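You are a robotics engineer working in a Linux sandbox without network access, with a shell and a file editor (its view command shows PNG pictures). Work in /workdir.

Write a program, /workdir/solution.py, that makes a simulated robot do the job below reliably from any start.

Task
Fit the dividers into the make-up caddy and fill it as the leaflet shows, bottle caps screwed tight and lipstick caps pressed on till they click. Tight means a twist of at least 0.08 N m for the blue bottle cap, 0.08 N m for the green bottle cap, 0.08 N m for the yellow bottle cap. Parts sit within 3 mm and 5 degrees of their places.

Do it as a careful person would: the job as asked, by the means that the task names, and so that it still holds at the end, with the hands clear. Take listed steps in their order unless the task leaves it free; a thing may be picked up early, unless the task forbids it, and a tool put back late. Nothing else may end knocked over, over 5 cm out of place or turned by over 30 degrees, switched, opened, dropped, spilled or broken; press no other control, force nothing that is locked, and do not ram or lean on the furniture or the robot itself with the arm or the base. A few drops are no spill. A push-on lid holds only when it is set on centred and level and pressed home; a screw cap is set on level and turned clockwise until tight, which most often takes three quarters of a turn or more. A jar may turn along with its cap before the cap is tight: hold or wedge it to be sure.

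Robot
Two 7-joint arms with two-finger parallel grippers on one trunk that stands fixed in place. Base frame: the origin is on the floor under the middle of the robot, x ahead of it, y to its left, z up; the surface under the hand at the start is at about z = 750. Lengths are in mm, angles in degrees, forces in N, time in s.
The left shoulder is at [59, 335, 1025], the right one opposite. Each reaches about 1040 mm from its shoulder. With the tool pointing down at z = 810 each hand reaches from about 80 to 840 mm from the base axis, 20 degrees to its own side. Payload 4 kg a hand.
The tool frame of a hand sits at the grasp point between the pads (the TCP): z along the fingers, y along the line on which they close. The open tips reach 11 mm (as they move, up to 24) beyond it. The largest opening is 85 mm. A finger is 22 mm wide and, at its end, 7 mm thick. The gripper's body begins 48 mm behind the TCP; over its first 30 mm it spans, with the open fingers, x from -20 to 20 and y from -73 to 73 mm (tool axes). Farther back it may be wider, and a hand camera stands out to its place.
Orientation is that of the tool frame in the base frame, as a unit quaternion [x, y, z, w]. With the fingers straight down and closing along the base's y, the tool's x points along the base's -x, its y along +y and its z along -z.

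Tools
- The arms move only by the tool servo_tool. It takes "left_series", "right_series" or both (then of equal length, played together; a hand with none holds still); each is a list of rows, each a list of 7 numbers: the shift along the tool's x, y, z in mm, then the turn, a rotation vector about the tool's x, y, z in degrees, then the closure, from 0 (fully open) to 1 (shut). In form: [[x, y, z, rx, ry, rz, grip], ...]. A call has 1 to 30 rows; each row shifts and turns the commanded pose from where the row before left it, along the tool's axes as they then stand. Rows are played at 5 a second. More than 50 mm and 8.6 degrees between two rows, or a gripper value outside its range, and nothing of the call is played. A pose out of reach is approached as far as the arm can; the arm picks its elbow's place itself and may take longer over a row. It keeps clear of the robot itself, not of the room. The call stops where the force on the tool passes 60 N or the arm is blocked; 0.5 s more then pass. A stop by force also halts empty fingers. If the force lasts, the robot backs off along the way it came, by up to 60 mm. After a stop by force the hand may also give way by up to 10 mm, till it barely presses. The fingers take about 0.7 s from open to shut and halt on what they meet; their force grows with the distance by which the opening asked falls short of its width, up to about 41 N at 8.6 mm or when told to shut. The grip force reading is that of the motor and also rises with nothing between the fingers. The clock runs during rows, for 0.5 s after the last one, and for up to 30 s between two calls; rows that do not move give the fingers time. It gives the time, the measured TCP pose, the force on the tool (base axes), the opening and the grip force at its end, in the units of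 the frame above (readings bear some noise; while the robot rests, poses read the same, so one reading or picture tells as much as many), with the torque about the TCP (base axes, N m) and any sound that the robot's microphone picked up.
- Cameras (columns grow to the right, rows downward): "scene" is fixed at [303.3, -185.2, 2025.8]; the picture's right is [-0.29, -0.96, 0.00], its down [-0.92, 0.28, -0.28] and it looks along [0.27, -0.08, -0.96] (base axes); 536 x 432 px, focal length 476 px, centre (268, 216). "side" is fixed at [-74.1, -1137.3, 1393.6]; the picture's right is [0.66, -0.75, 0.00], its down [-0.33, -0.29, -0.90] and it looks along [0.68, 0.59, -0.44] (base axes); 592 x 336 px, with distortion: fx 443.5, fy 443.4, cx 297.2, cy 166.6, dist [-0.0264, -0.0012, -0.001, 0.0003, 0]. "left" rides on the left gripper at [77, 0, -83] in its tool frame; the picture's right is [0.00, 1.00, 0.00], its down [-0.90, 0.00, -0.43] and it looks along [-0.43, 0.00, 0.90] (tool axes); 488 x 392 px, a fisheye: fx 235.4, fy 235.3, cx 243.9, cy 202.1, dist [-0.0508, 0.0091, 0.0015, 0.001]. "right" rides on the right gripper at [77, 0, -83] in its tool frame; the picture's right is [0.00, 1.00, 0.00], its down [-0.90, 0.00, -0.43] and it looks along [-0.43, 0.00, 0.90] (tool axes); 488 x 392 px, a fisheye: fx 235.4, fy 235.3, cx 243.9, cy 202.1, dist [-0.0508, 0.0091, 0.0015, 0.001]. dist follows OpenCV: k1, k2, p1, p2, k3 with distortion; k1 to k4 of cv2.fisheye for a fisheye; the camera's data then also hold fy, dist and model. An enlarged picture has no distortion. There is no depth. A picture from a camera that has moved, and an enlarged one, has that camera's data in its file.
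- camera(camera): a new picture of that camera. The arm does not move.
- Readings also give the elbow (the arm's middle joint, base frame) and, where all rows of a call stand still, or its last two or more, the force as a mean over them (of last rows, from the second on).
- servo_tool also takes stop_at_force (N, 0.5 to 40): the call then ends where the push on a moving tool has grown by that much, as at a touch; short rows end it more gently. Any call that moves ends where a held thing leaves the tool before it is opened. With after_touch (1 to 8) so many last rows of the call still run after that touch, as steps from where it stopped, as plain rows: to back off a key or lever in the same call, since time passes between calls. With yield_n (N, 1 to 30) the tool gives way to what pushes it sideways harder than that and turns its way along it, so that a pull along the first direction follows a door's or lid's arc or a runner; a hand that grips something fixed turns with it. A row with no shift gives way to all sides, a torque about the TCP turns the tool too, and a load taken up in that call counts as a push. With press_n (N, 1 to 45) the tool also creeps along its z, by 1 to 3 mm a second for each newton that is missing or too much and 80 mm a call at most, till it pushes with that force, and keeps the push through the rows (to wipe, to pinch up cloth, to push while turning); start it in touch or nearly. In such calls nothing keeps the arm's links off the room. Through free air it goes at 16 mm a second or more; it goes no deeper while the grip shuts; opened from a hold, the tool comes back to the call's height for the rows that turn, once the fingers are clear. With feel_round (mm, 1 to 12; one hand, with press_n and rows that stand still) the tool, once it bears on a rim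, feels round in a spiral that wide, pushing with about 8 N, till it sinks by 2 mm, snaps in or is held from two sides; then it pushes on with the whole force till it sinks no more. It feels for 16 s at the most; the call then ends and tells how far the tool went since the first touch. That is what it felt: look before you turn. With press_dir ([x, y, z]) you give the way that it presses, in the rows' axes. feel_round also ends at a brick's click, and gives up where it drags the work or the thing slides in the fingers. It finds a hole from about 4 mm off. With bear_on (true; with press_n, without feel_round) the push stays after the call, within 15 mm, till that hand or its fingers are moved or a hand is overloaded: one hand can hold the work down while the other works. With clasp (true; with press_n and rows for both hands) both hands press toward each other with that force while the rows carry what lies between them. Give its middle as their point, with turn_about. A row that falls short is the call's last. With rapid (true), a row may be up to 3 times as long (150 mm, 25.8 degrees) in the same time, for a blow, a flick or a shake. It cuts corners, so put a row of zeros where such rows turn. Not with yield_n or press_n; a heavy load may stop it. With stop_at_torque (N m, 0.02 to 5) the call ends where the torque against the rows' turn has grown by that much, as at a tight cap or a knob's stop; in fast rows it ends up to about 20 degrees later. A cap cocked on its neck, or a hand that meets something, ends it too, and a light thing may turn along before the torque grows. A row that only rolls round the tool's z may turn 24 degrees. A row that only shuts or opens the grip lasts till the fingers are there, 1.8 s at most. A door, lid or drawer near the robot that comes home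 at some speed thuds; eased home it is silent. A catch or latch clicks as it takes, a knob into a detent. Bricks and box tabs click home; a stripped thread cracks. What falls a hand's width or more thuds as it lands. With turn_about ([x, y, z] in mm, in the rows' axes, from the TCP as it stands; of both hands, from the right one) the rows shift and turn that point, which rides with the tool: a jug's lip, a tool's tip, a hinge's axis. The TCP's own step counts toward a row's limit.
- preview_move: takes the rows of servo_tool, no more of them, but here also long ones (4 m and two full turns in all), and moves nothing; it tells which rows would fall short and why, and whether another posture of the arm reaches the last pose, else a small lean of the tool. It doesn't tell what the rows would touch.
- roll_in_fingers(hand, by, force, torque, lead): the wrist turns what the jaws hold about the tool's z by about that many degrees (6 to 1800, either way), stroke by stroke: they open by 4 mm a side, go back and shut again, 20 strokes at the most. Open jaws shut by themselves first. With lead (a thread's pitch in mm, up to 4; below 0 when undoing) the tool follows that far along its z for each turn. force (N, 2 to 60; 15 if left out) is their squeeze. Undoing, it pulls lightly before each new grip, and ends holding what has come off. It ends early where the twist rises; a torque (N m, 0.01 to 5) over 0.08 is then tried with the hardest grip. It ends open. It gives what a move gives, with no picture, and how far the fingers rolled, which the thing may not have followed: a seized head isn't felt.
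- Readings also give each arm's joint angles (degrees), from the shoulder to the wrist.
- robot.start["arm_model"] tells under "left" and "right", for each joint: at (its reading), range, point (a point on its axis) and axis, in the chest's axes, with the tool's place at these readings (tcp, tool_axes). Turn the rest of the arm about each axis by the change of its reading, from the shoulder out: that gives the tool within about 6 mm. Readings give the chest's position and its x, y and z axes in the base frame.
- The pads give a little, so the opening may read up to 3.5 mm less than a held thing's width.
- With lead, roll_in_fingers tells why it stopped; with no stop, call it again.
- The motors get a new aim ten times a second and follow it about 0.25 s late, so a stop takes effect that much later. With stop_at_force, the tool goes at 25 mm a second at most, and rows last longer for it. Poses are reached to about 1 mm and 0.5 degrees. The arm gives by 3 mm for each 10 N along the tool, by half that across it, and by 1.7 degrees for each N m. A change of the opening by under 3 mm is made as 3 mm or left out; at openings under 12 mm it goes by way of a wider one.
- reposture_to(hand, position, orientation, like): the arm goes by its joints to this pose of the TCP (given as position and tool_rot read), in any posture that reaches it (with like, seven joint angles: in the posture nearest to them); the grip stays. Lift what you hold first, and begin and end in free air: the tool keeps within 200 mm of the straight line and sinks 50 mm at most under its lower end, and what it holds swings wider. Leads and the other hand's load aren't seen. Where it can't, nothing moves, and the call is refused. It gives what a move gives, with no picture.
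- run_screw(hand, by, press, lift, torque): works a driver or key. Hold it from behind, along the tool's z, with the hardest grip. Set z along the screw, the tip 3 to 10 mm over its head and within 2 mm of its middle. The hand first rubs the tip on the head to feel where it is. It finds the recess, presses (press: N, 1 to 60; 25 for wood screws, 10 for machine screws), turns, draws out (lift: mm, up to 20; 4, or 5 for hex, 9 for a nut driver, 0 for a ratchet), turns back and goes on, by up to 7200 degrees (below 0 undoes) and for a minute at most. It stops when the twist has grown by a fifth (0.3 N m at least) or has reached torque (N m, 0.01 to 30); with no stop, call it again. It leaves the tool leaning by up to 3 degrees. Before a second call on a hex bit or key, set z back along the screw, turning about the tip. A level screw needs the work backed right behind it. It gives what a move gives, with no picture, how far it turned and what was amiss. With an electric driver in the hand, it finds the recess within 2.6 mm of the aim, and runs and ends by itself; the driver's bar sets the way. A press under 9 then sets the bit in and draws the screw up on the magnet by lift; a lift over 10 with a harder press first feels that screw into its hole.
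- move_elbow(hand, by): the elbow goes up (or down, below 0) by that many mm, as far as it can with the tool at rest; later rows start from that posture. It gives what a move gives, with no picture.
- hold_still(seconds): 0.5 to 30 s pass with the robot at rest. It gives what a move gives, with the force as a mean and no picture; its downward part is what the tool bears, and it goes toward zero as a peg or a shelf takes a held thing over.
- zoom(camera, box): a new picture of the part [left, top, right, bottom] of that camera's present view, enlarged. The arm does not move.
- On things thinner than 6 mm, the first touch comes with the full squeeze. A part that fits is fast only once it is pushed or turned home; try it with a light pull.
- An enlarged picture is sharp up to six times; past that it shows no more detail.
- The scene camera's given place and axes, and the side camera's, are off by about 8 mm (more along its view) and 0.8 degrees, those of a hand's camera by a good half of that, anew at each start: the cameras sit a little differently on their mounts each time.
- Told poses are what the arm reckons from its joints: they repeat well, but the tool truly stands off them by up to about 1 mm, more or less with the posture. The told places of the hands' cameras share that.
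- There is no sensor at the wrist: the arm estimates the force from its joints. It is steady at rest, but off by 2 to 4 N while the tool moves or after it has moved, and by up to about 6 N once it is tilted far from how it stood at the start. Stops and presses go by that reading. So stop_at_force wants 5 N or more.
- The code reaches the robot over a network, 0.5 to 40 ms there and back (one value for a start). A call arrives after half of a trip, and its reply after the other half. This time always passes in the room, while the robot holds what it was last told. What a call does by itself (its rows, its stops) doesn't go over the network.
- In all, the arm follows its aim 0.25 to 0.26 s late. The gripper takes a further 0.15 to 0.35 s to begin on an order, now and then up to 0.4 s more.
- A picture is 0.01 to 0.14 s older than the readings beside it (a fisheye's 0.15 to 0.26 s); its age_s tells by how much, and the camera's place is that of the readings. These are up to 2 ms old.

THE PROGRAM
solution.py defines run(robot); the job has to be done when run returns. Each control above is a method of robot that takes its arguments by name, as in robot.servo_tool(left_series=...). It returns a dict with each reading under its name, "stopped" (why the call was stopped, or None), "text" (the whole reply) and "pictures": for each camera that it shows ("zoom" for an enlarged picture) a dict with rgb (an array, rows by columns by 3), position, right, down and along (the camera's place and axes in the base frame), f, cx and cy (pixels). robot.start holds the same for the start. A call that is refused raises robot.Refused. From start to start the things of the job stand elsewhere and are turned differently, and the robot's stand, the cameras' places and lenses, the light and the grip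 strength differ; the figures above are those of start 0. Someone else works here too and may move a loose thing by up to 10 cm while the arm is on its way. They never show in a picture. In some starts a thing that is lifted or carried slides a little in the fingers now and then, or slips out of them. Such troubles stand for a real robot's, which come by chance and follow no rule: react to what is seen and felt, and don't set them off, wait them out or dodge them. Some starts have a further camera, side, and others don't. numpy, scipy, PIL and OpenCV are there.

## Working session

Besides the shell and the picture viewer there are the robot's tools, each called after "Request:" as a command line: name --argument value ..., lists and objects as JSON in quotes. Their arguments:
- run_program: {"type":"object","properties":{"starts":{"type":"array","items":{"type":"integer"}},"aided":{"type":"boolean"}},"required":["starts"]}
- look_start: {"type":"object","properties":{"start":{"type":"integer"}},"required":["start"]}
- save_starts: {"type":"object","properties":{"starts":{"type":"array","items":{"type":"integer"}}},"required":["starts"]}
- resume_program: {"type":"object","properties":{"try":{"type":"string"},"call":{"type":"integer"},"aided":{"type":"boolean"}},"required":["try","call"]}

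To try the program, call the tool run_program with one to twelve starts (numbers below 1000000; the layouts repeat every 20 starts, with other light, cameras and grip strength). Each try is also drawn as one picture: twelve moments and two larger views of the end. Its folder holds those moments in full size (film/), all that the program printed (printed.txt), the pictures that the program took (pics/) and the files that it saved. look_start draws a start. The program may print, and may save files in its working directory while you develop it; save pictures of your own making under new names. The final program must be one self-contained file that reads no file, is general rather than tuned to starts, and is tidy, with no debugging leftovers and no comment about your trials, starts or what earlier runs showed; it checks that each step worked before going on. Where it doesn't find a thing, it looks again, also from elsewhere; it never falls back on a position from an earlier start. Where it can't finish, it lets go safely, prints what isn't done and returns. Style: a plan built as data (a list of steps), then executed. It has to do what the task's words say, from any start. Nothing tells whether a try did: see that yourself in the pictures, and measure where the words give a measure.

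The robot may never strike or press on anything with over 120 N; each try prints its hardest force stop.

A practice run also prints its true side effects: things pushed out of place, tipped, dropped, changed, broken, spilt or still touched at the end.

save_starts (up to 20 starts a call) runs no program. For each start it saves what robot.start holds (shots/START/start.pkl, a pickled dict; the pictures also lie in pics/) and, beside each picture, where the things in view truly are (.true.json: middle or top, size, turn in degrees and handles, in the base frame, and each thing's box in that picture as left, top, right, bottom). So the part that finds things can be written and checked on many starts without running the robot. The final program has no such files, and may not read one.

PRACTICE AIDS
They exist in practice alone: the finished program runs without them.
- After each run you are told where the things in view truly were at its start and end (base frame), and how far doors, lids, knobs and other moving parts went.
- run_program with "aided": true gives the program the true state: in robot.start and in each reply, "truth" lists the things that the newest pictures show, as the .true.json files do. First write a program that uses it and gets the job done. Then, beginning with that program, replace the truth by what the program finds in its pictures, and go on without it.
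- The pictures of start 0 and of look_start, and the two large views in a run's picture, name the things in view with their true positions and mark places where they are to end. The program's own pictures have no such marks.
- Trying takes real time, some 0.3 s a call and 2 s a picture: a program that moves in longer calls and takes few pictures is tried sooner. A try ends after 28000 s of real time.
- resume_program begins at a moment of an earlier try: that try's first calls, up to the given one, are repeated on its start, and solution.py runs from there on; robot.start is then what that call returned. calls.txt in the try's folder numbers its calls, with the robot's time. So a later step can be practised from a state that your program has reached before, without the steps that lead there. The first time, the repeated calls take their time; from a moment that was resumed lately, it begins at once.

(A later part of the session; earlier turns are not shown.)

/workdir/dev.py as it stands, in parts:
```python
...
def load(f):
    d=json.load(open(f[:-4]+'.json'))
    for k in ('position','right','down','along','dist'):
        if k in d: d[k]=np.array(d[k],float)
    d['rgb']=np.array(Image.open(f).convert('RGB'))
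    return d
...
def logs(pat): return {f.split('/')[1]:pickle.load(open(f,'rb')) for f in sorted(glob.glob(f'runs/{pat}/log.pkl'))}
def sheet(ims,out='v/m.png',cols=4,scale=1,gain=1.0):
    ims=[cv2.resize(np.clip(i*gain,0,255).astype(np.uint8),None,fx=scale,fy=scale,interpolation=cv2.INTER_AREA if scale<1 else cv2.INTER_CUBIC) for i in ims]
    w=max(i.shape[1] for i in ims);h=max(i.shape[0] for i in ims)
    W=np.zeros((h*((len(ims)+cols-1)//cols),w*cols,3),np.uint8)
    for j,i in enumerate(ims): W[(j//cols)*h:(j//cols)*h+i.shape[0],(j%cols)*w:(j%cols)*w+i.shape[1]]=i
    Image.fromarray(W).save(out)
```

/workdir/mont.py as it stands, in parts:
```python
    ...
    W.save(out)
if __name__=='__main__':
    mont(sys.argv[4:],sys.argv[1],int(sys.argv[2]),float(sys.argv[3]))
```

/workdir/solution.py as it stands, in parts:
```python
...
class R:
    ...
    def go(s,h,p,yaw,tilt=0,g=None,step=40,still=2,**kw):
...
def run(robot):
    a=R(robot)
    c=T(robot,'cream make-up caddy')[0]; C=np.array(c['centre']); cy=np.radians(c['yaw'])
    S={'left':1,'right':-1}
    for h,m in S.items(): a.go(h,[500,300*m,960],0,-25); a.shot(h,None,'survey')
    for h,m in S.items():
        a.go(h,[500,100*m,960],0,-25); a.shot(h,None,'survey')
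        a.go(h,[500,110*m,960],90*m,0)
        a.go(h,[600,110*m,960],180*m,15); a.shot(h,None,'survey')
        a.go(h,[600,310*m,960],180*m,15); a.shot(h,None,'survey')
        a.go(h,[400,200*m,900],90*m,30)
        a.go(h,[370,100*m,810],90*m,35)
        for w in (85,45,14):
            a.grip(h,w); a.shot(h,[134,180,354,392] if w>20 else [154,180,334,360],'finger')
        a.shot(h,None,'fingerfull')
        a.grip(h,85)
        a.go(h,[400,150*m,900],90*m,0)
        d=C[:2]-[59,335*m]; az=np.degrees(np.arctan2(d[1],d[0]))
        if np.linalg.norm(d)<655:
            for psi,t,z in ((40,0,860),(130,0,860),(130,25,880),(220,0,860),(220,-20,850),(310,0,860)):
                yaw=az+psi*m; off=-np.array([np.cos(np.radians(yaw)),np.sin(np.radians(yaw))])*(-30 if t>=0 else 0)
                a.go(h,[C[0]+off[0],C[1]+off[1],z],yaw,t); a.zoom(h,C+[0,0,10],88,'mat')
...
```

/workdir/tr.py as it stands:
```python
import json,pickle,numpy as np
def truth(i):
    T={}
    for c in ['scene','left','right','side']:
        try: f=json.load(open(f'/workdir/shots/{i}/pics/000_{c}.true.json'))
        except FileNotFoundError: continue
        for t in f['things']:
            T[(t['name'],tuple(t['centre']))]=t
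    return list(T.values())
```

View /workdir/v/m.png

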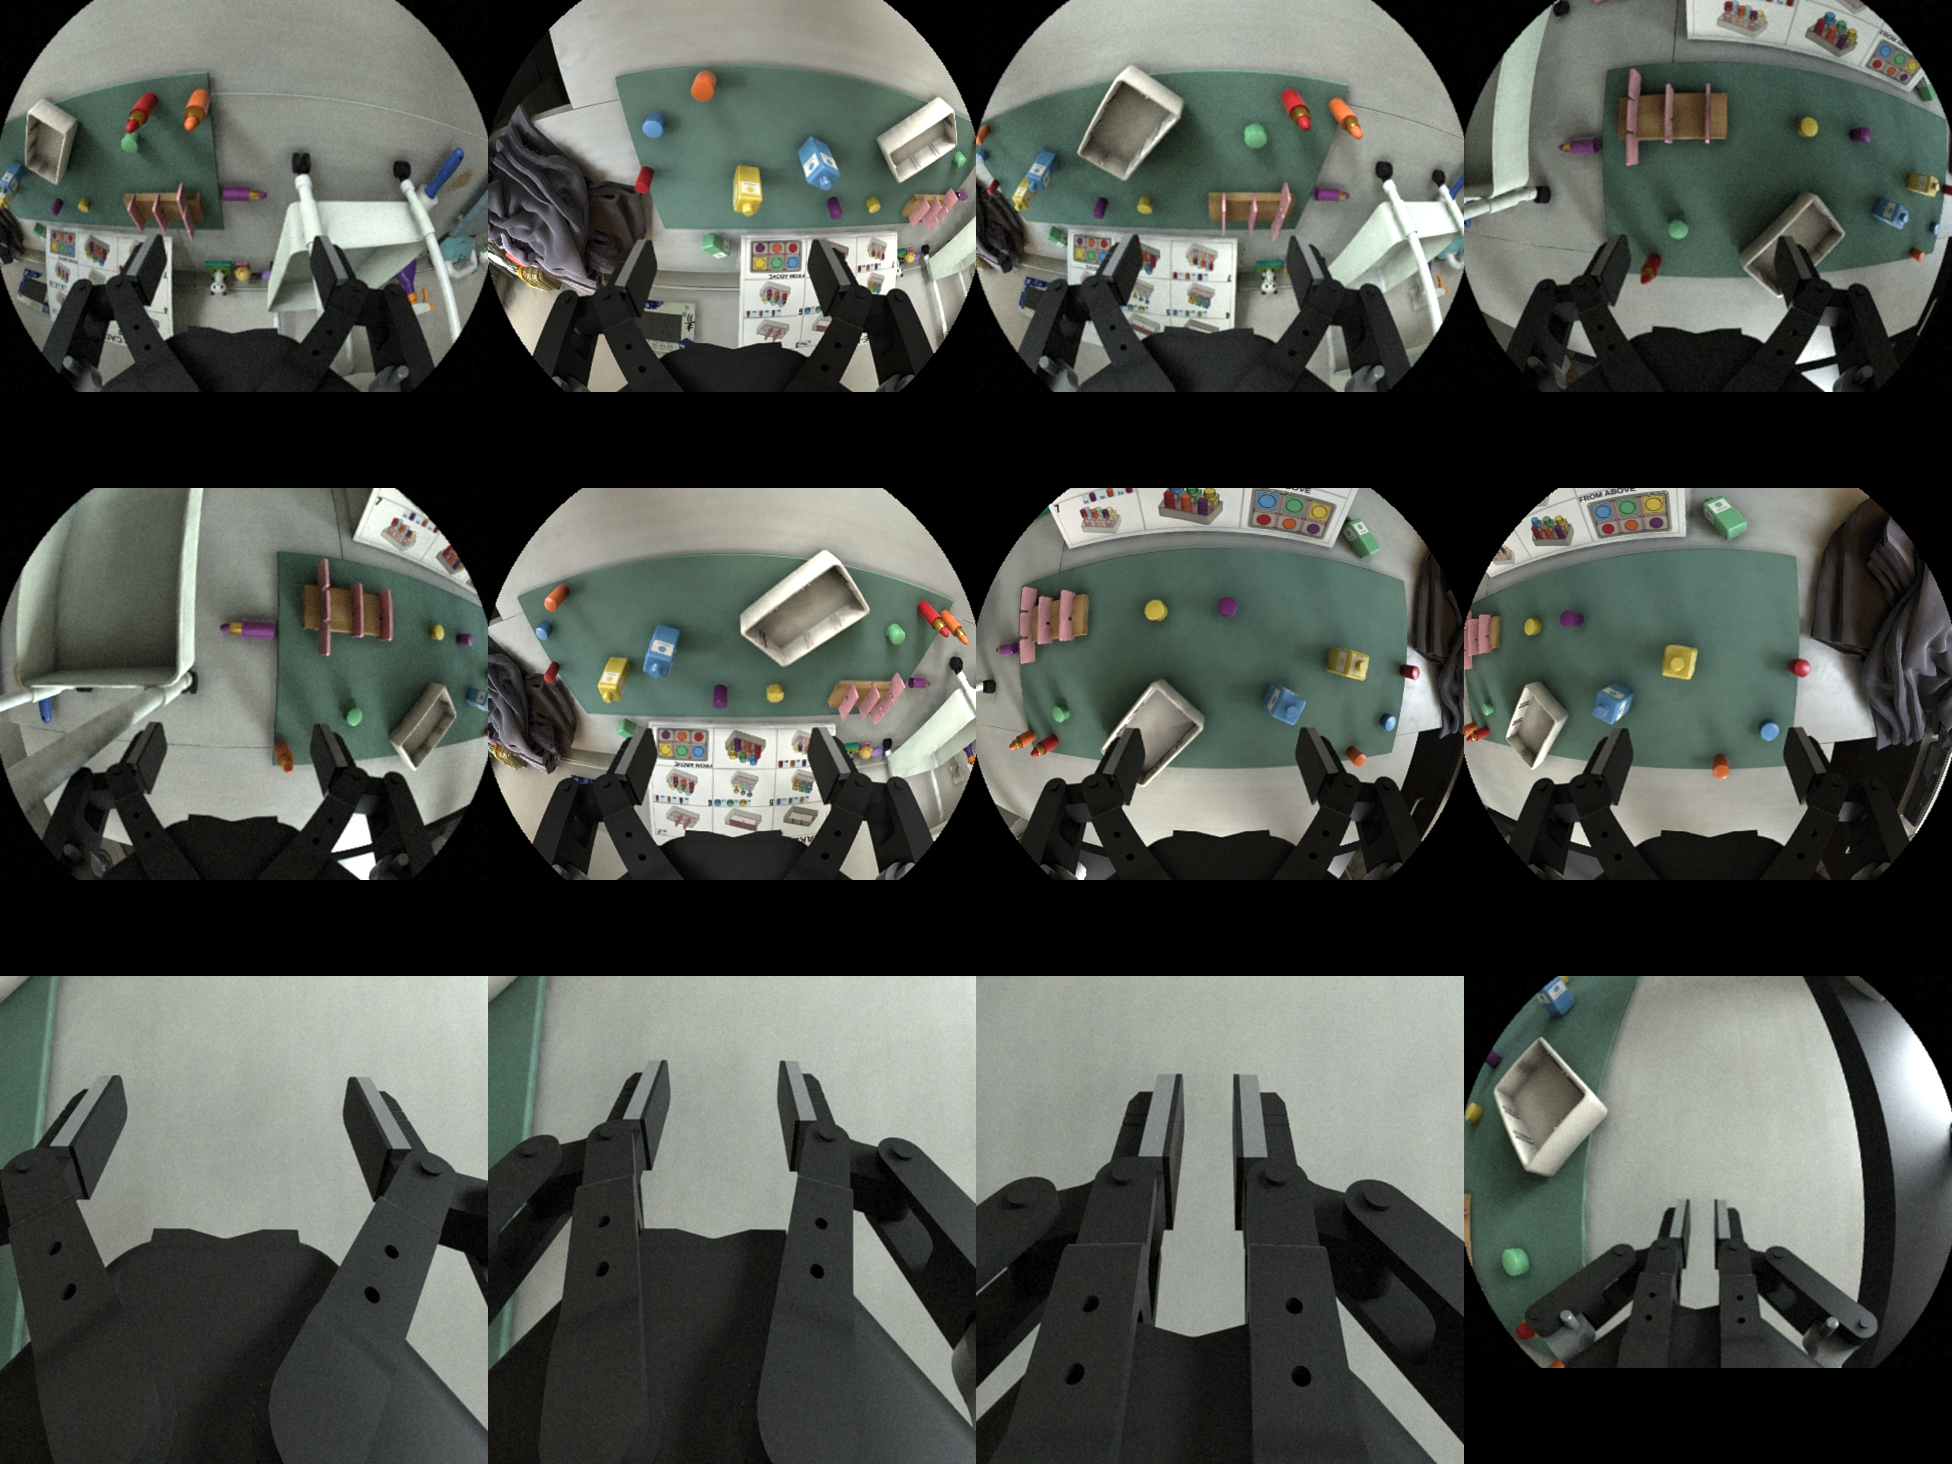

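```bash
cd /workdir; python3 -c "
from dev import *
from scipy.spatial.transform import Rotation as Rot
np.set_printoptions(precision=2,suppress=True,linewidth=150)
for k,L in logs('009_*').items():
  for h in ('left','right'):
    A=[]
    for c in L:
        if c['hand']!=h: continue
        p=np.array(c['read'][h+'_position']);q=Rot.from_quat(c['read'][h+'_tool_rot'])
        Rc=np.array([c['right'],c['down'],c['along']]).T
        M=q.inv().as_matrix()@Rc
        N=np.array([[0,1,0],[-.902,0,-.4317],[-.4317,0,.902]]).T
        A.append(np.r_[q.inv().apply(c['position']-p),Rot.from_matrix(M@N.T).as_rotvec(degrees=True)])
    A=np.array(A);print(k,h,A.mean(0),A.std(0))
    if k=='009_start2' and h=='left': print(A)
"
```

```text
009_start11 left [ 77.1   -0.05 -82.58  -0.     0.09   0.05] [0.76 0.9  0.25 0.06 0.06 0.05]
009_start11 right [ 77.14   0.07 -83.7   -0.02   0.07   0.04] [0.61 0.3  0.22 0.06 0.06 0.04]
009_start15 left [ 76.29   0.21 -81.91  -0.     0.08   0.05] [0.75 0.67 0.32 0.05 0.05 0.04]
009_start15 right [ 76.98   0.03 -83.69  -0.02   0.11   0.02] [0.45 0.42 0.22 0.04 0.05 0.03]
009_start2 left [ 76.62  -0.02 -82.9   -0.     0.06   0.03] [0.61 0.83 0.19 0.05 0.06 0.05]
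[[ 77.43   1.13 -83.19  -0.02   0.     0.07]
 [ 77.35   0.57 -82.66  -0.03   0.01  -0.01]
 [ 76.51  -1.23 -82.78  -0.09   0.12  -0.09]
 [ 76.7   -1.1  -82.6   -0.07   0.01   0.03]
 [ 76.14   0.21 -83.03   0.    -0.02   0.07]
 [ 76.14   0.21 -83.03   0.    -0.02   0.07]
 [ 76.14   0.21 -83.03   0.    -0.02   0.07]
 [ 76.08   0.21 -82.94   0.    -0.02   0.07]
 [ 76.74   1.3  -82.81  -0.01   0.1    0.08]
 [ 75.84   0.65 -82.71   0.09   0.14   0.05]
 [ 75.89   0.28 -83.27   0.09   0.17  -0.02]
 [ 76.81  -1.   -82.57  -0.     0.02   0.03]
 [ 76.32  -1.14 -82.79  -0.     0.16   0.04]
 [ 77.74  -0.44 -82.98  -0.02   0.09   0.02]
 [ 77.65  -0.14 -83.13  -0.01   0.07   0.06]
 [ 76.56  -1.42 -82.94  -0.07   0.05  -0.04]
 [ 75.9    0.29 -82.9    0.01   0.13  -0.03]
 [ 77.23   1.1  -82.79   0.06   0.07   0.02]]
009_start2 right [ 76.77  -0.04 -83.67  -0.02   0.09   0.02] [0.29 0.31 0.12 0.04 0.05 0.04]
```

Request:
save_starts --starts '[27,30,31,33,35,47,50,51,53,55,1007,1010,1015]'

```text
shots/27: start.pkl, pics/000_scene.true.json, pics/000_right.true.json, pics/000_left.true.json, pics/000_side.true.json
shots/30: start.pkl, pics/000_scene.true.json, pics/000_right.true.json, pics/000_left.true.json, pics/000_side.true.json
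shots/31: start.pkl, pics/000_scene.true.json, pics/000_right.true.json, pics/000_left.true.json, pics/000_side.true.json
shots/33: start.pkl, pics/000_scene.true.json, pics/000_right.true.json, pics/000_left.true.json, pics/000_side.true.json
shots/35: start.pkl, pics/000_scene.true.json, pics/000_right.true.json, pics/000_left.true.json, pics/000_side.true.json
shots/47: start.pkl, pics/000_scene.true.json, pics/000_right.true.json, pics/000_left.true.json, pics/000_side.true.json
shots/50: start.pkl, pics/000_scene.true.json, pics/000_right.true.json, pics/000_left.true.json, pics/000_side.true.json
shots/51: start.pkl, pics/000_scene.true.json, pics/000_right.true.json, pics/000_left.true.json, pics/000_side.true.json
shots/53: start.pkl, pics/000_scene.true.json, pics/000_right.true.json, pics/000_left.true.json, pics/000_side.true.json
shots/55: start.pkl, pics/000_scene.true.json, pics/000_right.true.json, pics/000_left.true.json, pics/000_side.true.json
shots/1007: start.pkl, pics/000_scene.true.json, pics/000_right.true.json, pics/000_left.true.json, pics/000_side.true.json
shots/1010: start.pkl, pics/000_scene.true.json, pics/000_right.true.json, pics/000_left.true.json, pics/000_side.true.json
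shots/1015: start.pkl, pics/000_scene.true.json, pics/000_right.true.json, pics/000_left.true.json, pics/000_side.true.json
```

```bash
cd /workdir; python3 -c "
from tr import *
import pickle
for i in [7,27,47,1007,10,30,50,1010,11,31,51,13,33,53,15,35,55,1015]:
    s=pickle.load(open(f'shots/{i}/start.pkl','rb'))
    p=s['pictures']['left']
    print(i,list(s['pictures']),s['left_position'],p['f'],p['cx'],p['cy'],[(t['name'],t['centre'],t['yaw'],t['tilt']) for t in truth(i) if t['tilt']])
"
```

```text
7 ['scene', 'right', 'left', 'side'] [437.4, 141.2, 1081.2] 235.4 243.9 202.1 [('blue lotion bottle', [870.0, -310.0, 789.0], 53.0, 11)]
27 ['scene', 'right', 'left', 'side'] [507.3, 194.1, 1043.1] 235.4 243.9 202.1 [('blue lotion bottle', [870.0, -310.0, 789.0], 53.0, 11)]
47 ['scene', 'right', 'left', 'side'] [512.1, 179.4, 1013.2] 235.4 243.9 202.1 [('blue lotion bottle', [870.0, -310.0, 789.0], 53.0, 11)]
1007 ['scene', 'right', 'left', 'side'] [429.2, 165.0, 1080.4] 235.4 243.9 202.1 [('blue lotion bottle', [870.0, -310.0, 789.0], 53.0, 11)]
10 ['scene', 'right', 'left', 'side'] [520.8, 155.7, 1033.0] 235.4 243.9 202.1 [('yellow bottle cap', [759.0, -220.0, 764.0], -79.0, 22)]
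30 ['scene', 'right', 'left', 'side'] [414.5, 199.7, 1091.2] 235.4 243.9 202.1 [('yellow bottle cap', [759.0, -220.0, 764.0], -79.0, 22)]
50 ['scene', 'right', 'left', 'side'] [415.6, 196.8, 1097.7] 235.4 243.9 202.1 [('yellow bottle cap', [759.0, -220.0, 764.0], -79.0, 22)]
1010 ['scene', 'right', 'left', 'side'] [501.3, 209.9, 1042.0] 235.4 243.9 202.1 [('yellow bottle cap', [759.0, -219.0, 764.0], -79.0, 22)]
11 ['scene', 'right', 'left', 'side'] [501.6, 210.6, 1052.3] 235.4 243.9 202.1 [('orange lipstick', [674.0, 364.0, 761.0], -178.0, 90)]
31 ['scene', 'right', 'left', 'side'] [516.8, 270.1, 1004.6] 235.4 243.9 202.1 [('orange lipstick', [674.0, 364.0, 761.0], -178.0, 90)]
51 ['scene', 'right', 'left', 'side'] [498.2, 216.7, 1003.9] 235.4 243.9 202.1 [('orange lipstick', [674.0, 364.0, 761.0], -178.0, 90)]
13 ['scene', 'right', 'left', 'side'] [530.7, 304.4, 1002.3] 235.4 243.9 202.1 [('blue lotion bottle', [555.0, -460.0, 766.0], -155.0, 90)]
33 ['scene', 'right', 'left', 'side'] [499.4, 213.3, 1024.2] 235.4 243.9 202.1 [('blue lotion bottle', [555.0, -460.0, 766.0], -155.0, 90)]
53 ['scene', 'right', 'left', 'side'] [491.8, 231.3, 1058.6] 235.4 243.9 202.1 [('blue lotion bottle', [555.0, -460.0, 766.0], -155.0, 90)]
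15 ['scene', 'right', 'left', 'side'] [497.4, 219.3, 1061.6] 235.4 243.9 202.1 [('purple lipstick', [674.0, 305.0, 761.0], -2.0, 90), ('green lotion bottle', [844.0, -331.0, 766.0], 33.0, 90)]
35 ['scene', 'right', 'left', 'side'] [504.1, 203.0, 1033.9] 235.4 243.9 202.1 [('purple lipstick', [674.0, 305.0, 761.0], -2.0, 90), ('green lotion bottle', [844.0, -330.0, 766.0], 33.0, 90)]
55 ['scene', 'right', 'left', 'side'] [503.6, 204.7, 1046.0] 235.4 243.9 202.1 [('purple lipstick', [674.0, 305.0, 761.0], -2.0, 90), ('green lotion bottle', [844.0, -331.0, 766.0], 33.0, 90)]
1015 ['scene', 'right', 'left', 'side'] [439.1, 135.8, 1065.4] 235.4 243.9 202.1 [('purple lipstick', [674.0, 305.0, 761.0], -2.0, 90), ('green lotion bottle', [844.0, -330.0, 766.0], 33.0, 90)]
```

```bash
cd /workdir; cat > ref.py <<'E'
"""offline reference calibration"""
from dev import *
from scipy.spatial.transform import Rotation as Rot
from scipy.optimize import least_squares
from scipy.ndimage import map_coordinates, gaussian_filter1d
np.set_printoptions(precision=2,suppress=True,linewidth=170)
def pose(R=np.eye(3),t=(0,0,0)):
    T=np.eye(4);T[:3,:3]=R;T[:3,3]=t;return T
def tw(v): return pose(Rot.from_rotvec(v[3:],degrees=True).as_matrix(),v[:3])
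inv=np.linalg.inv
def ap(T,P): return P@T[:3,:3].T+T[:3,3]
a_=np.radians(25.5)
MOUNT=pose(np.array([[0,1,0],[-np.cos(a_),0,-np.sin(a_)],[-np.sin(a_),0,np.cos(a_)]]).T,[77,0,-83])
def camT(c,lam=0):
    R=Rot.from_matrix(np.array([c['right'],c['down'],c['along']]).T).as_matrix()
    h=c['hand'];p=np.array(c['read'][h+'_position'])
    tool=pose(R@MOUNT[:3,:3].T,p)
    return pose(R,(1-lam)*c['position']+lam*(tool@MOUNT)[:3,3])
def pj(c,Tc,P,fs=1):
    d=ap(inv(Tc),P)
    return np.stack([c['cx']+fs*c['f']*d[:,0]/d[:,2],c['cy']+fs*c['f']*d[:,1]/d[:,2]],-1)
def rbox(sx,sy,z0,z1,rc,rt,rb,n=5):
    V=[]
    prof=[(rt*(1-np.cos(a)),z1-rt*(1-np.sin(a))) for a in np.linspace(0,np.pi/2,n)]+[(rb*(1-np.cos(a)),z0+rb*(1-np.sin(a))) for a in np.linspace(0,np.pi/2,n)]
    for ins,z in prof:
        for k,(mx,my) in enumerate(((1,1),(-1,1),(-1,-1),(1,-1))):
            for a in np.linspace(0,np.pi/2,n)+k*np.pi/2:
                V.append([mx*(sx/2-rc)+(rc-ins)*np.cos(a),my*(sy/2-rc)+(rc-ins)*np.sin(a),z])
    return np.array(V)
def outline(c,Tc,V,step=6,minlen=25):
    uv=pj(c,Tc,V);h=cv2.convexHull(uv.astype(np.float32),returnPoints=False).ravel()
    I=[];S=[];N=[];ctr=uv[h].mean(0)
    for a,b in zip(h,np.roll(h,-1)):
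        d=uv[b]-uv[a];L=np.linalg.norm(d)
        if L<minlen: continue
        n=np.array([d[1],-d[0]])/L
        if n@(uv[a]-ctr)<0:n=-n
        k=int(L/step)
        for s in (np.arange(k)+.5)/k: I.append((a,b));S.append(s);N.append(n)
    return np.array(I),np.array(S)[:,None],np.array(N)
def profiles(img,uv,n,L,half=2):
    s=np.arange(-L,L+.01,.5);t=np.stack([-n[:,1],n[:,0]],1);acc=0
    for k in range(-half,half+1):
        q=uv[:,None]+s[None,:,None]*n[:,None]+k*t[:,None]-.5
        acc=acc+cv2.remap(img,q[...,0].astype(np.float32),q[...,1].astype(np.float32),cv2.INTER_LINEAR,borderMode=cv2.BORDER_REPLICATE)
    return s,acc/(2*half+1)
def peak(s,g):
    k=np.clip(g.argmax(1),1,len(s)-2);i=np.arange(len(g));a,b,c=g[i,k-1],g[i,k],g[i,k+1]
    return s[k]+.5*np.clip(.5*(a-c)/np.minimum(a-2*b+c,-1e-9),-1,1),b
def matedge(c,uv,n,L):
    img=c['rgb'].astype(np.float32)
    s,p=profiles(img,uv,n,L+8)
    g=-gaussian_filter1d(p[...,0],2,axis=1,order=1)*2
    sm=gaussian_filter1d(p,2,axis=1);out=np.roll(sm,-8,1);ins=np.roll(sm,8,1)
    r=lambda x:x[...,0]/(x[...,1]+1)
    ok=(r(ins)-r(out)>.12)&(out[...,1]>.25*ins[...,1])&(r(ins)<1.25)&(r(out)<.9)&(ins[...,2]>.6*ins[...,1])&(out[...,2]>.7*out[...,1])&(out[...,2]<1.15*out[...,1])
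    g=(g*ok)[:,16:-16]
    d,st=peak(s[16:-16],g)
    return d,(st>3)&(uv.min(1)>5)&(uv.max(1)<483)
def solve(views,C0,lam=0,free=(),edge=matedge,shape=(6.5,2,2),Ls=(30,20,10,5,3,3)):
    x=np.zeros(18);x[6:12]=0;x[12:]=[0,0,*shape,lam]
    idx=list(range(12))+[12]+[dict(f=13,rc=14,rt=15,rb=16,lam=17)[k] for k in free]
    def model(x): return ap(C0@tw(x[6:12]),rbox(138,84,0,38,*x[14:17]))
    cams=[(camT(c,0),camT(c,1)) for c in views]
    def cam(i,x):
        T=cams[i][0].copy();T[:3,3]+=x[17]*(cams[i][1][:3,3]-T[:3,3]);return T@tw(x[:6])
    for L in Ls:
        V=model(x);M=[]
        for i,c in enumerate(views):
            I,S,N=outline(c,cam(i,x),V);P=V[I[:,0]]*(1-S)+V[I[:,1]]*S;uv=pj(c,cam(i,x),P,1+x[13])
            d,ok=edge(c,uv,N,L);M.append((I[ok],S[ok],N[ok],(uv+d[:,None]*N)[ok]))
        def res(y):
            z=x.copy();z[idx]=y;V=model(z)
            return np.concatenate([((pj(c,cam(i,z),V[I[:,0]]*(1-S)+V[I[:,1]]*S,1+z[13])-q)*N).sum(1)+z[12] for i,(c,(I,S,N,q)) in enumerate(zip(views,M))]+[z[[8,9,10]]*[3,20,20]])
        o=least_squares(res,x[idx],loss='cauchy',f_scale=max(.7,L/8),x_scale='jac');x[idx]=o.x
    return x,1.48*np.median(abs(o.fun)),len(o.fun),M
if __name__=='__main__':
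    from tr import truth
    for k,L in logs('009_*').items():
        t=truth(int(k.split('start')[1]))[0];C0=pose(Rot.from_euler('z',t['yaw'],degrees=True).as_matrix(),np.array(t['centre'])-[0,0,19])
        for h in ('left','right'):
            vs=[c for c in L if c['tag']=='mat' and c['hand']==h]
            for lam,fr in ((0,()),(1,()),(0,('lam','rt','rb'))):
                x,e,n,M=solve(vs,C0,lam,fr);print(k,h,x,round(e,2),n)
E
python3 ref.py
```

```text
009_start11 left [ 1.83 -0.59 -3.26  0.13  0.44 -0.7  -1.89  1.18  1.11 -0.01 -0.    0.97 -0.49  0.    6.5   2.    2.    0.  ] 0.27 568
009_start11 left [ 1.51 -0.51 -3.43  0.1   0.52 -0.74 -1.32 -0.02  1.25 -0.01 -0.02  1.02 -0.3   0.    6.5   2.    2.    1.  ] 0.36 568
009_start11 left [ 1.79 -1.34 -3.49 -0.08  0.46 -0.72 -1.79  0.82 -1.26 -0.    0.02  0.98 -0.58  0.    6.5  -0.32  3.89  0.31] 0.13 564
009_start11 right [ 3.01  0.49 11.47  0.22  0.34  0.44 -1.23 -0.4   2.21  0.43 -0.    0.34 -0.79  0.    6.5   2.    2.    0.  ] 0.3 655
009_start11 right [ 2.93  0.43 12.21  0.28  0.35  0.62 -0.94 -0.01  0.56  0.31 -0.    0.18 -0.74  0.    6.5   2.    2.    1.  ] 0.21 657
009_start11 right [ 3.14 -1.01 13.08 -0.06  0.29  0.75 -0.83  0.2  -3.72  0.02  0.02  0.06 -0.25  0.    6.5  -0.03  7.59  1.84] 0.14 652
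009_start15 left [  4.12  -0.02 -13.05  -0.94  -0.35  -0.42  -0.89  -0.41   0.19   0.     1.02  -0.54   1.17   0.     6.5    2.     2.     0.  ] 0.32 473
009_start15 left [  4.22   1.34 -11.7   -0.53  -0.34  -0.58   0.13  -0.     0.17  -0.     0.8   -0.41   1.15   0.     6.5    2.     2.     1.  ] 0.37 474
009_start15 left [  4.04  -0.7  -11.83  -1.06  -0.36  -0.21   0.09  -0.01  -2.    -0.01   0.03  -0.75   1.84   0.     6.5    1.55  23.15   0.59] 0.31 462
009_start15 right [ 0.28 -0.5  -4.3  -0.78 -0.12  0.19  0.58  0.07  0.9   0.    0.75 -0.66  1.09  0.    6.5   2.    2.    0.  ] 0.31 491
009_start15 right [ 0.24  0.   -3.97 -0.64 -0.12 -0.14 -0.02  0.07  0.28  0.    0.9  -0.37  0.87  0.    6.5   2.    2.    1.  ] 0.38 494
009_start15 right [-0.62 -2.62 -4.   -1.31  0.11  0.18  0.46  0.2  -3.16  0.    0.02 -0.52  1.09  0.    6.5  -0.46 21.74  0.76] 0.25 499
009_start2 left [-0.35  2.73  1.29  0.09 -0.31 -0.53  0.28 -0.87 -0.26  0.01  0.    1.26  0.36  0.    6.5   2.    2.    0.  ] 0.34 599
009_start2 left [ 0.12  2.44  2.06  0.05 -0.47 -0.47 -0.71 -0.43 -0.85 -0.   -0.    1.21  0.4   0.    6.5   2.    2.    1.  ] 0.37 598
009_start2 left [-0.09  2.08  1.48 -0.07 -0.4  -0.48  0.06 -0.82 -0.85 -0.   -0.    1.19  0.71  0.    6.5   2.07 16.02  0.22] 0.37 595
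009_start2 right [-0.91 -2.31 -5.63 -0.17 -0.64 -0.02  0.31  0.01  1.11 -0.   -0.02  0.41  0.23  0.    6.5   2.    2.    0.  ] 0.31 564
009_start2 right [-1.07 -1.33 -5.97  0.09 -0.59 -0.04  0.46 -0.34  0.41 -0.01 -0.01  0.44  0.54  0.    6.5   2.    2.    1.  ] 0.26 557
009_start2 right [-1.09 -3.26 -6.66 -0.44 -0.62  0.11  0.31 -0.2  -1.13 -0.01 -0.    0.29  0.13  0.    6.5  -0.61  0.34  0.29] 0.24 558
```

```bash
cd /workdir; python3 -c "
from dev import *
A=logs('009_*')
ims=[]
for k,h in (('009_start2','left'),('009_start11','right')):
    f=[c for c in A[k] if c['tag']=='finger' and c['hand']==h]
    for c in f[:2]:
        ims.append(c['rgb'][40:400]); print(c['f'],c['cx'],c['cy'],c['read'][h+'_grip_width'])
sheet(ims,cols=2,scale=2,gain=1.6)
"
```

```text
334.2 243.6 50.4 85.3
334.2 243.6 50.4 45.1
334.2 243.6 50.4 85.3
334.2 243.6 50.4 45.2
```

View /workdir/v/m.png

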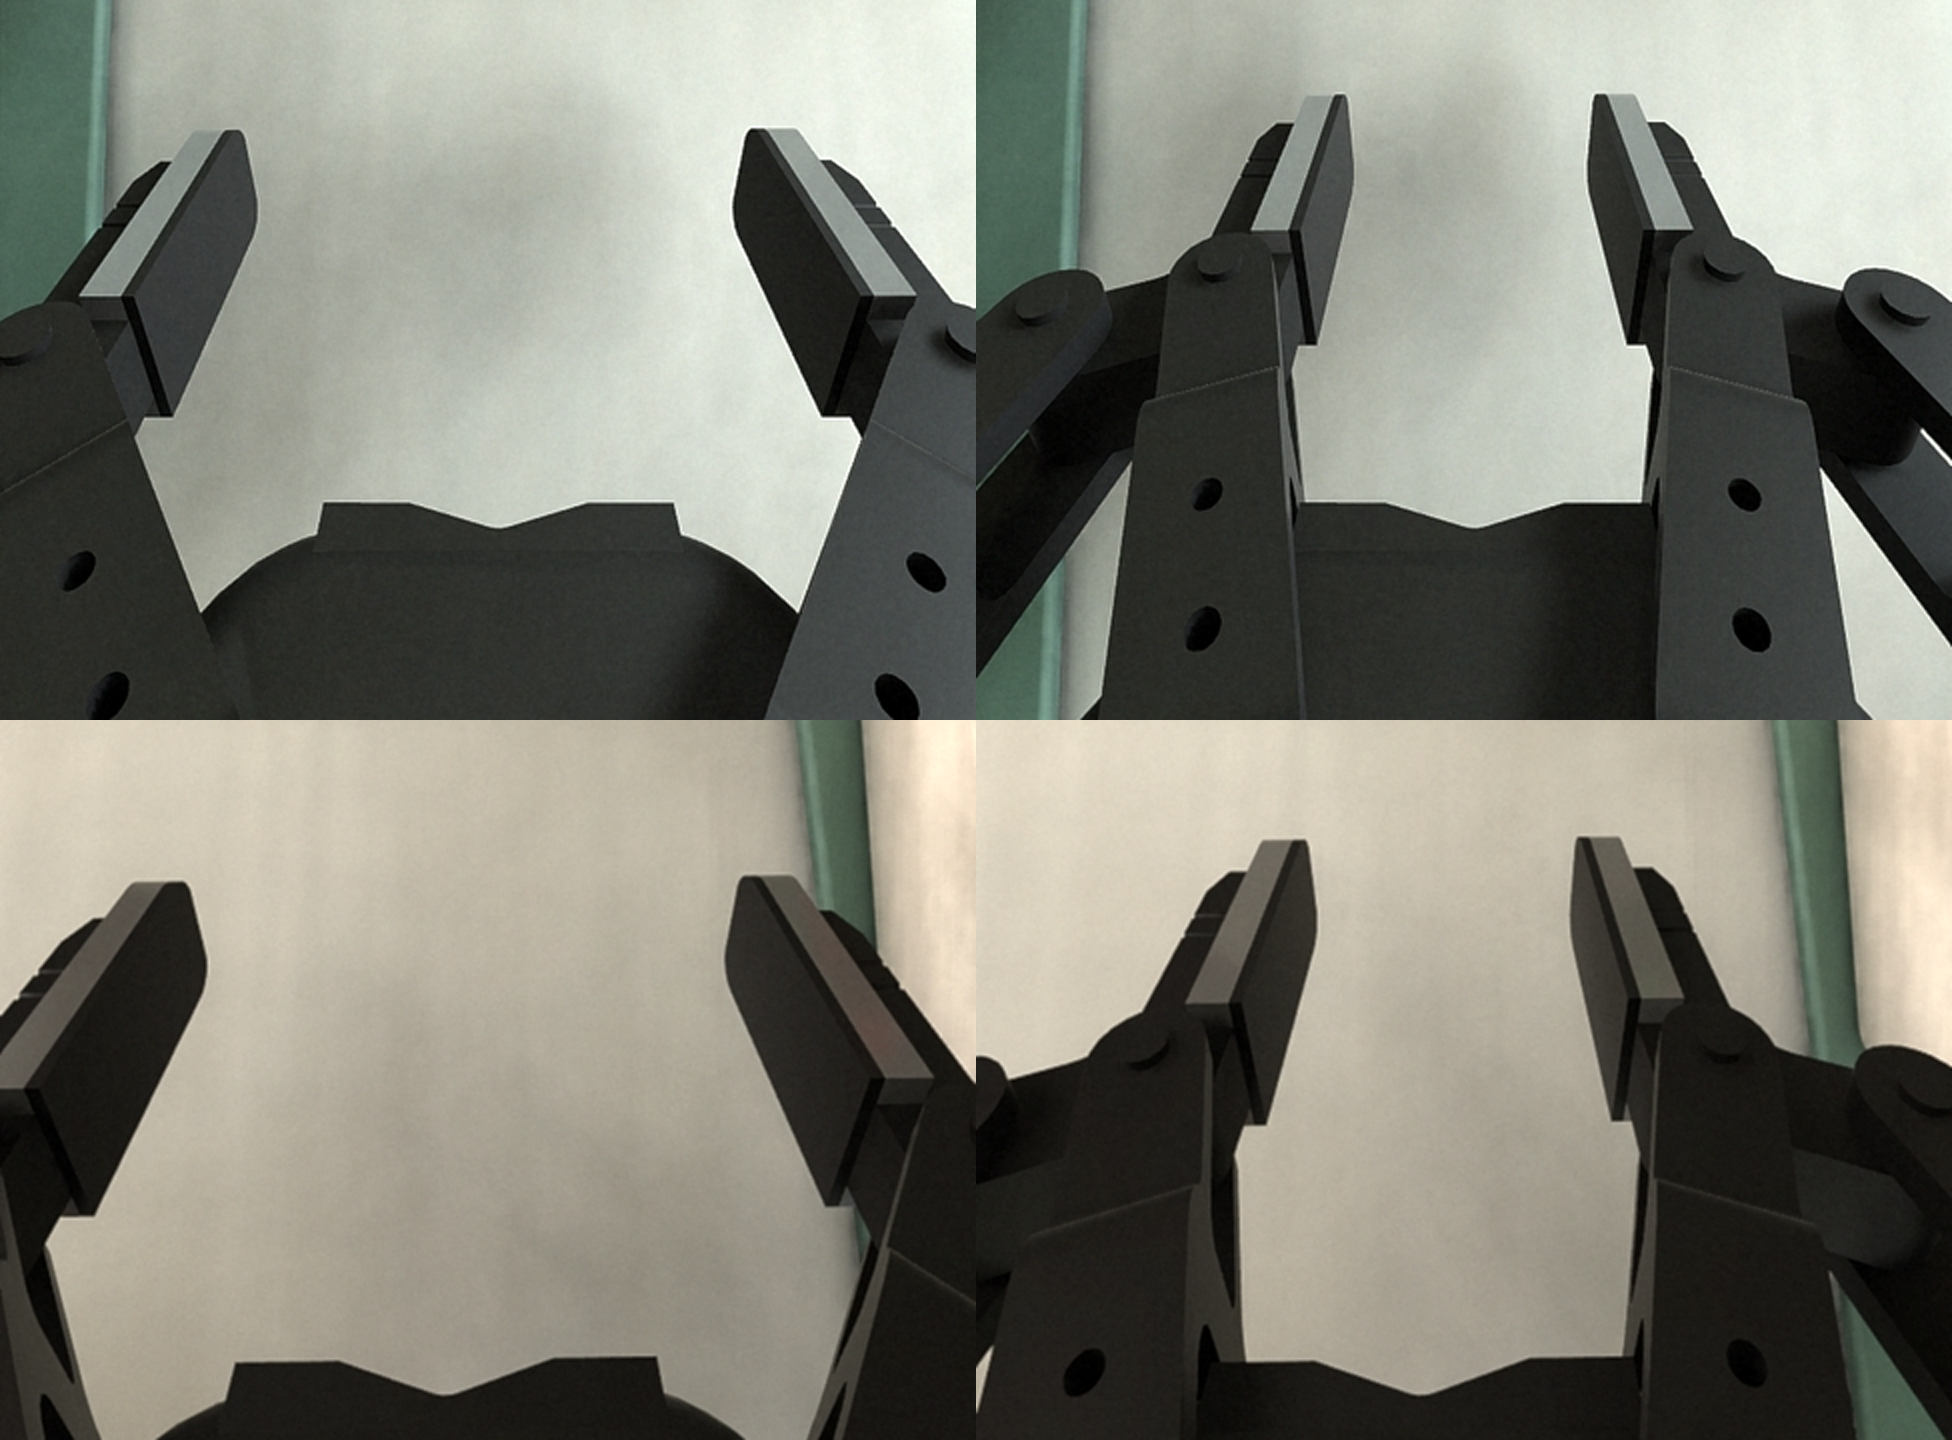

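```bash
cd /workdir; python3 - <<'E'
s=open('solution.py').read()
s=s.replace("a.go(h,[500,300*m,960],0,-25)","a.go(h,[480,220 if m>0 else -300,960],0,-25)").replace("a.go(h,[500,100*m,960],0,-25)","a.go(h,[480,40 if m>0 else -80,960],0,-25)")
s=s.replace("a.go(h,[600,110*m,960],180*m,15)","a.go(h,[590,30 if m>0 else -110,960],180*m,15)").replace("[600,310*m,960]","[590,210 if m>0 else -310,960]")
s=s.replace("for w in (85,45,14):","for w in (85,30):").replace("[134,180,354,392] if w>20 else [154,180,334,360]","[124,192,364,382] if w>40 else [154,180,334,370]")
s=s.replace("[370,100*m,810]","[360,100*m,820]")
open('solution.py','w').write(s)
E
```

```text
(no output)
```

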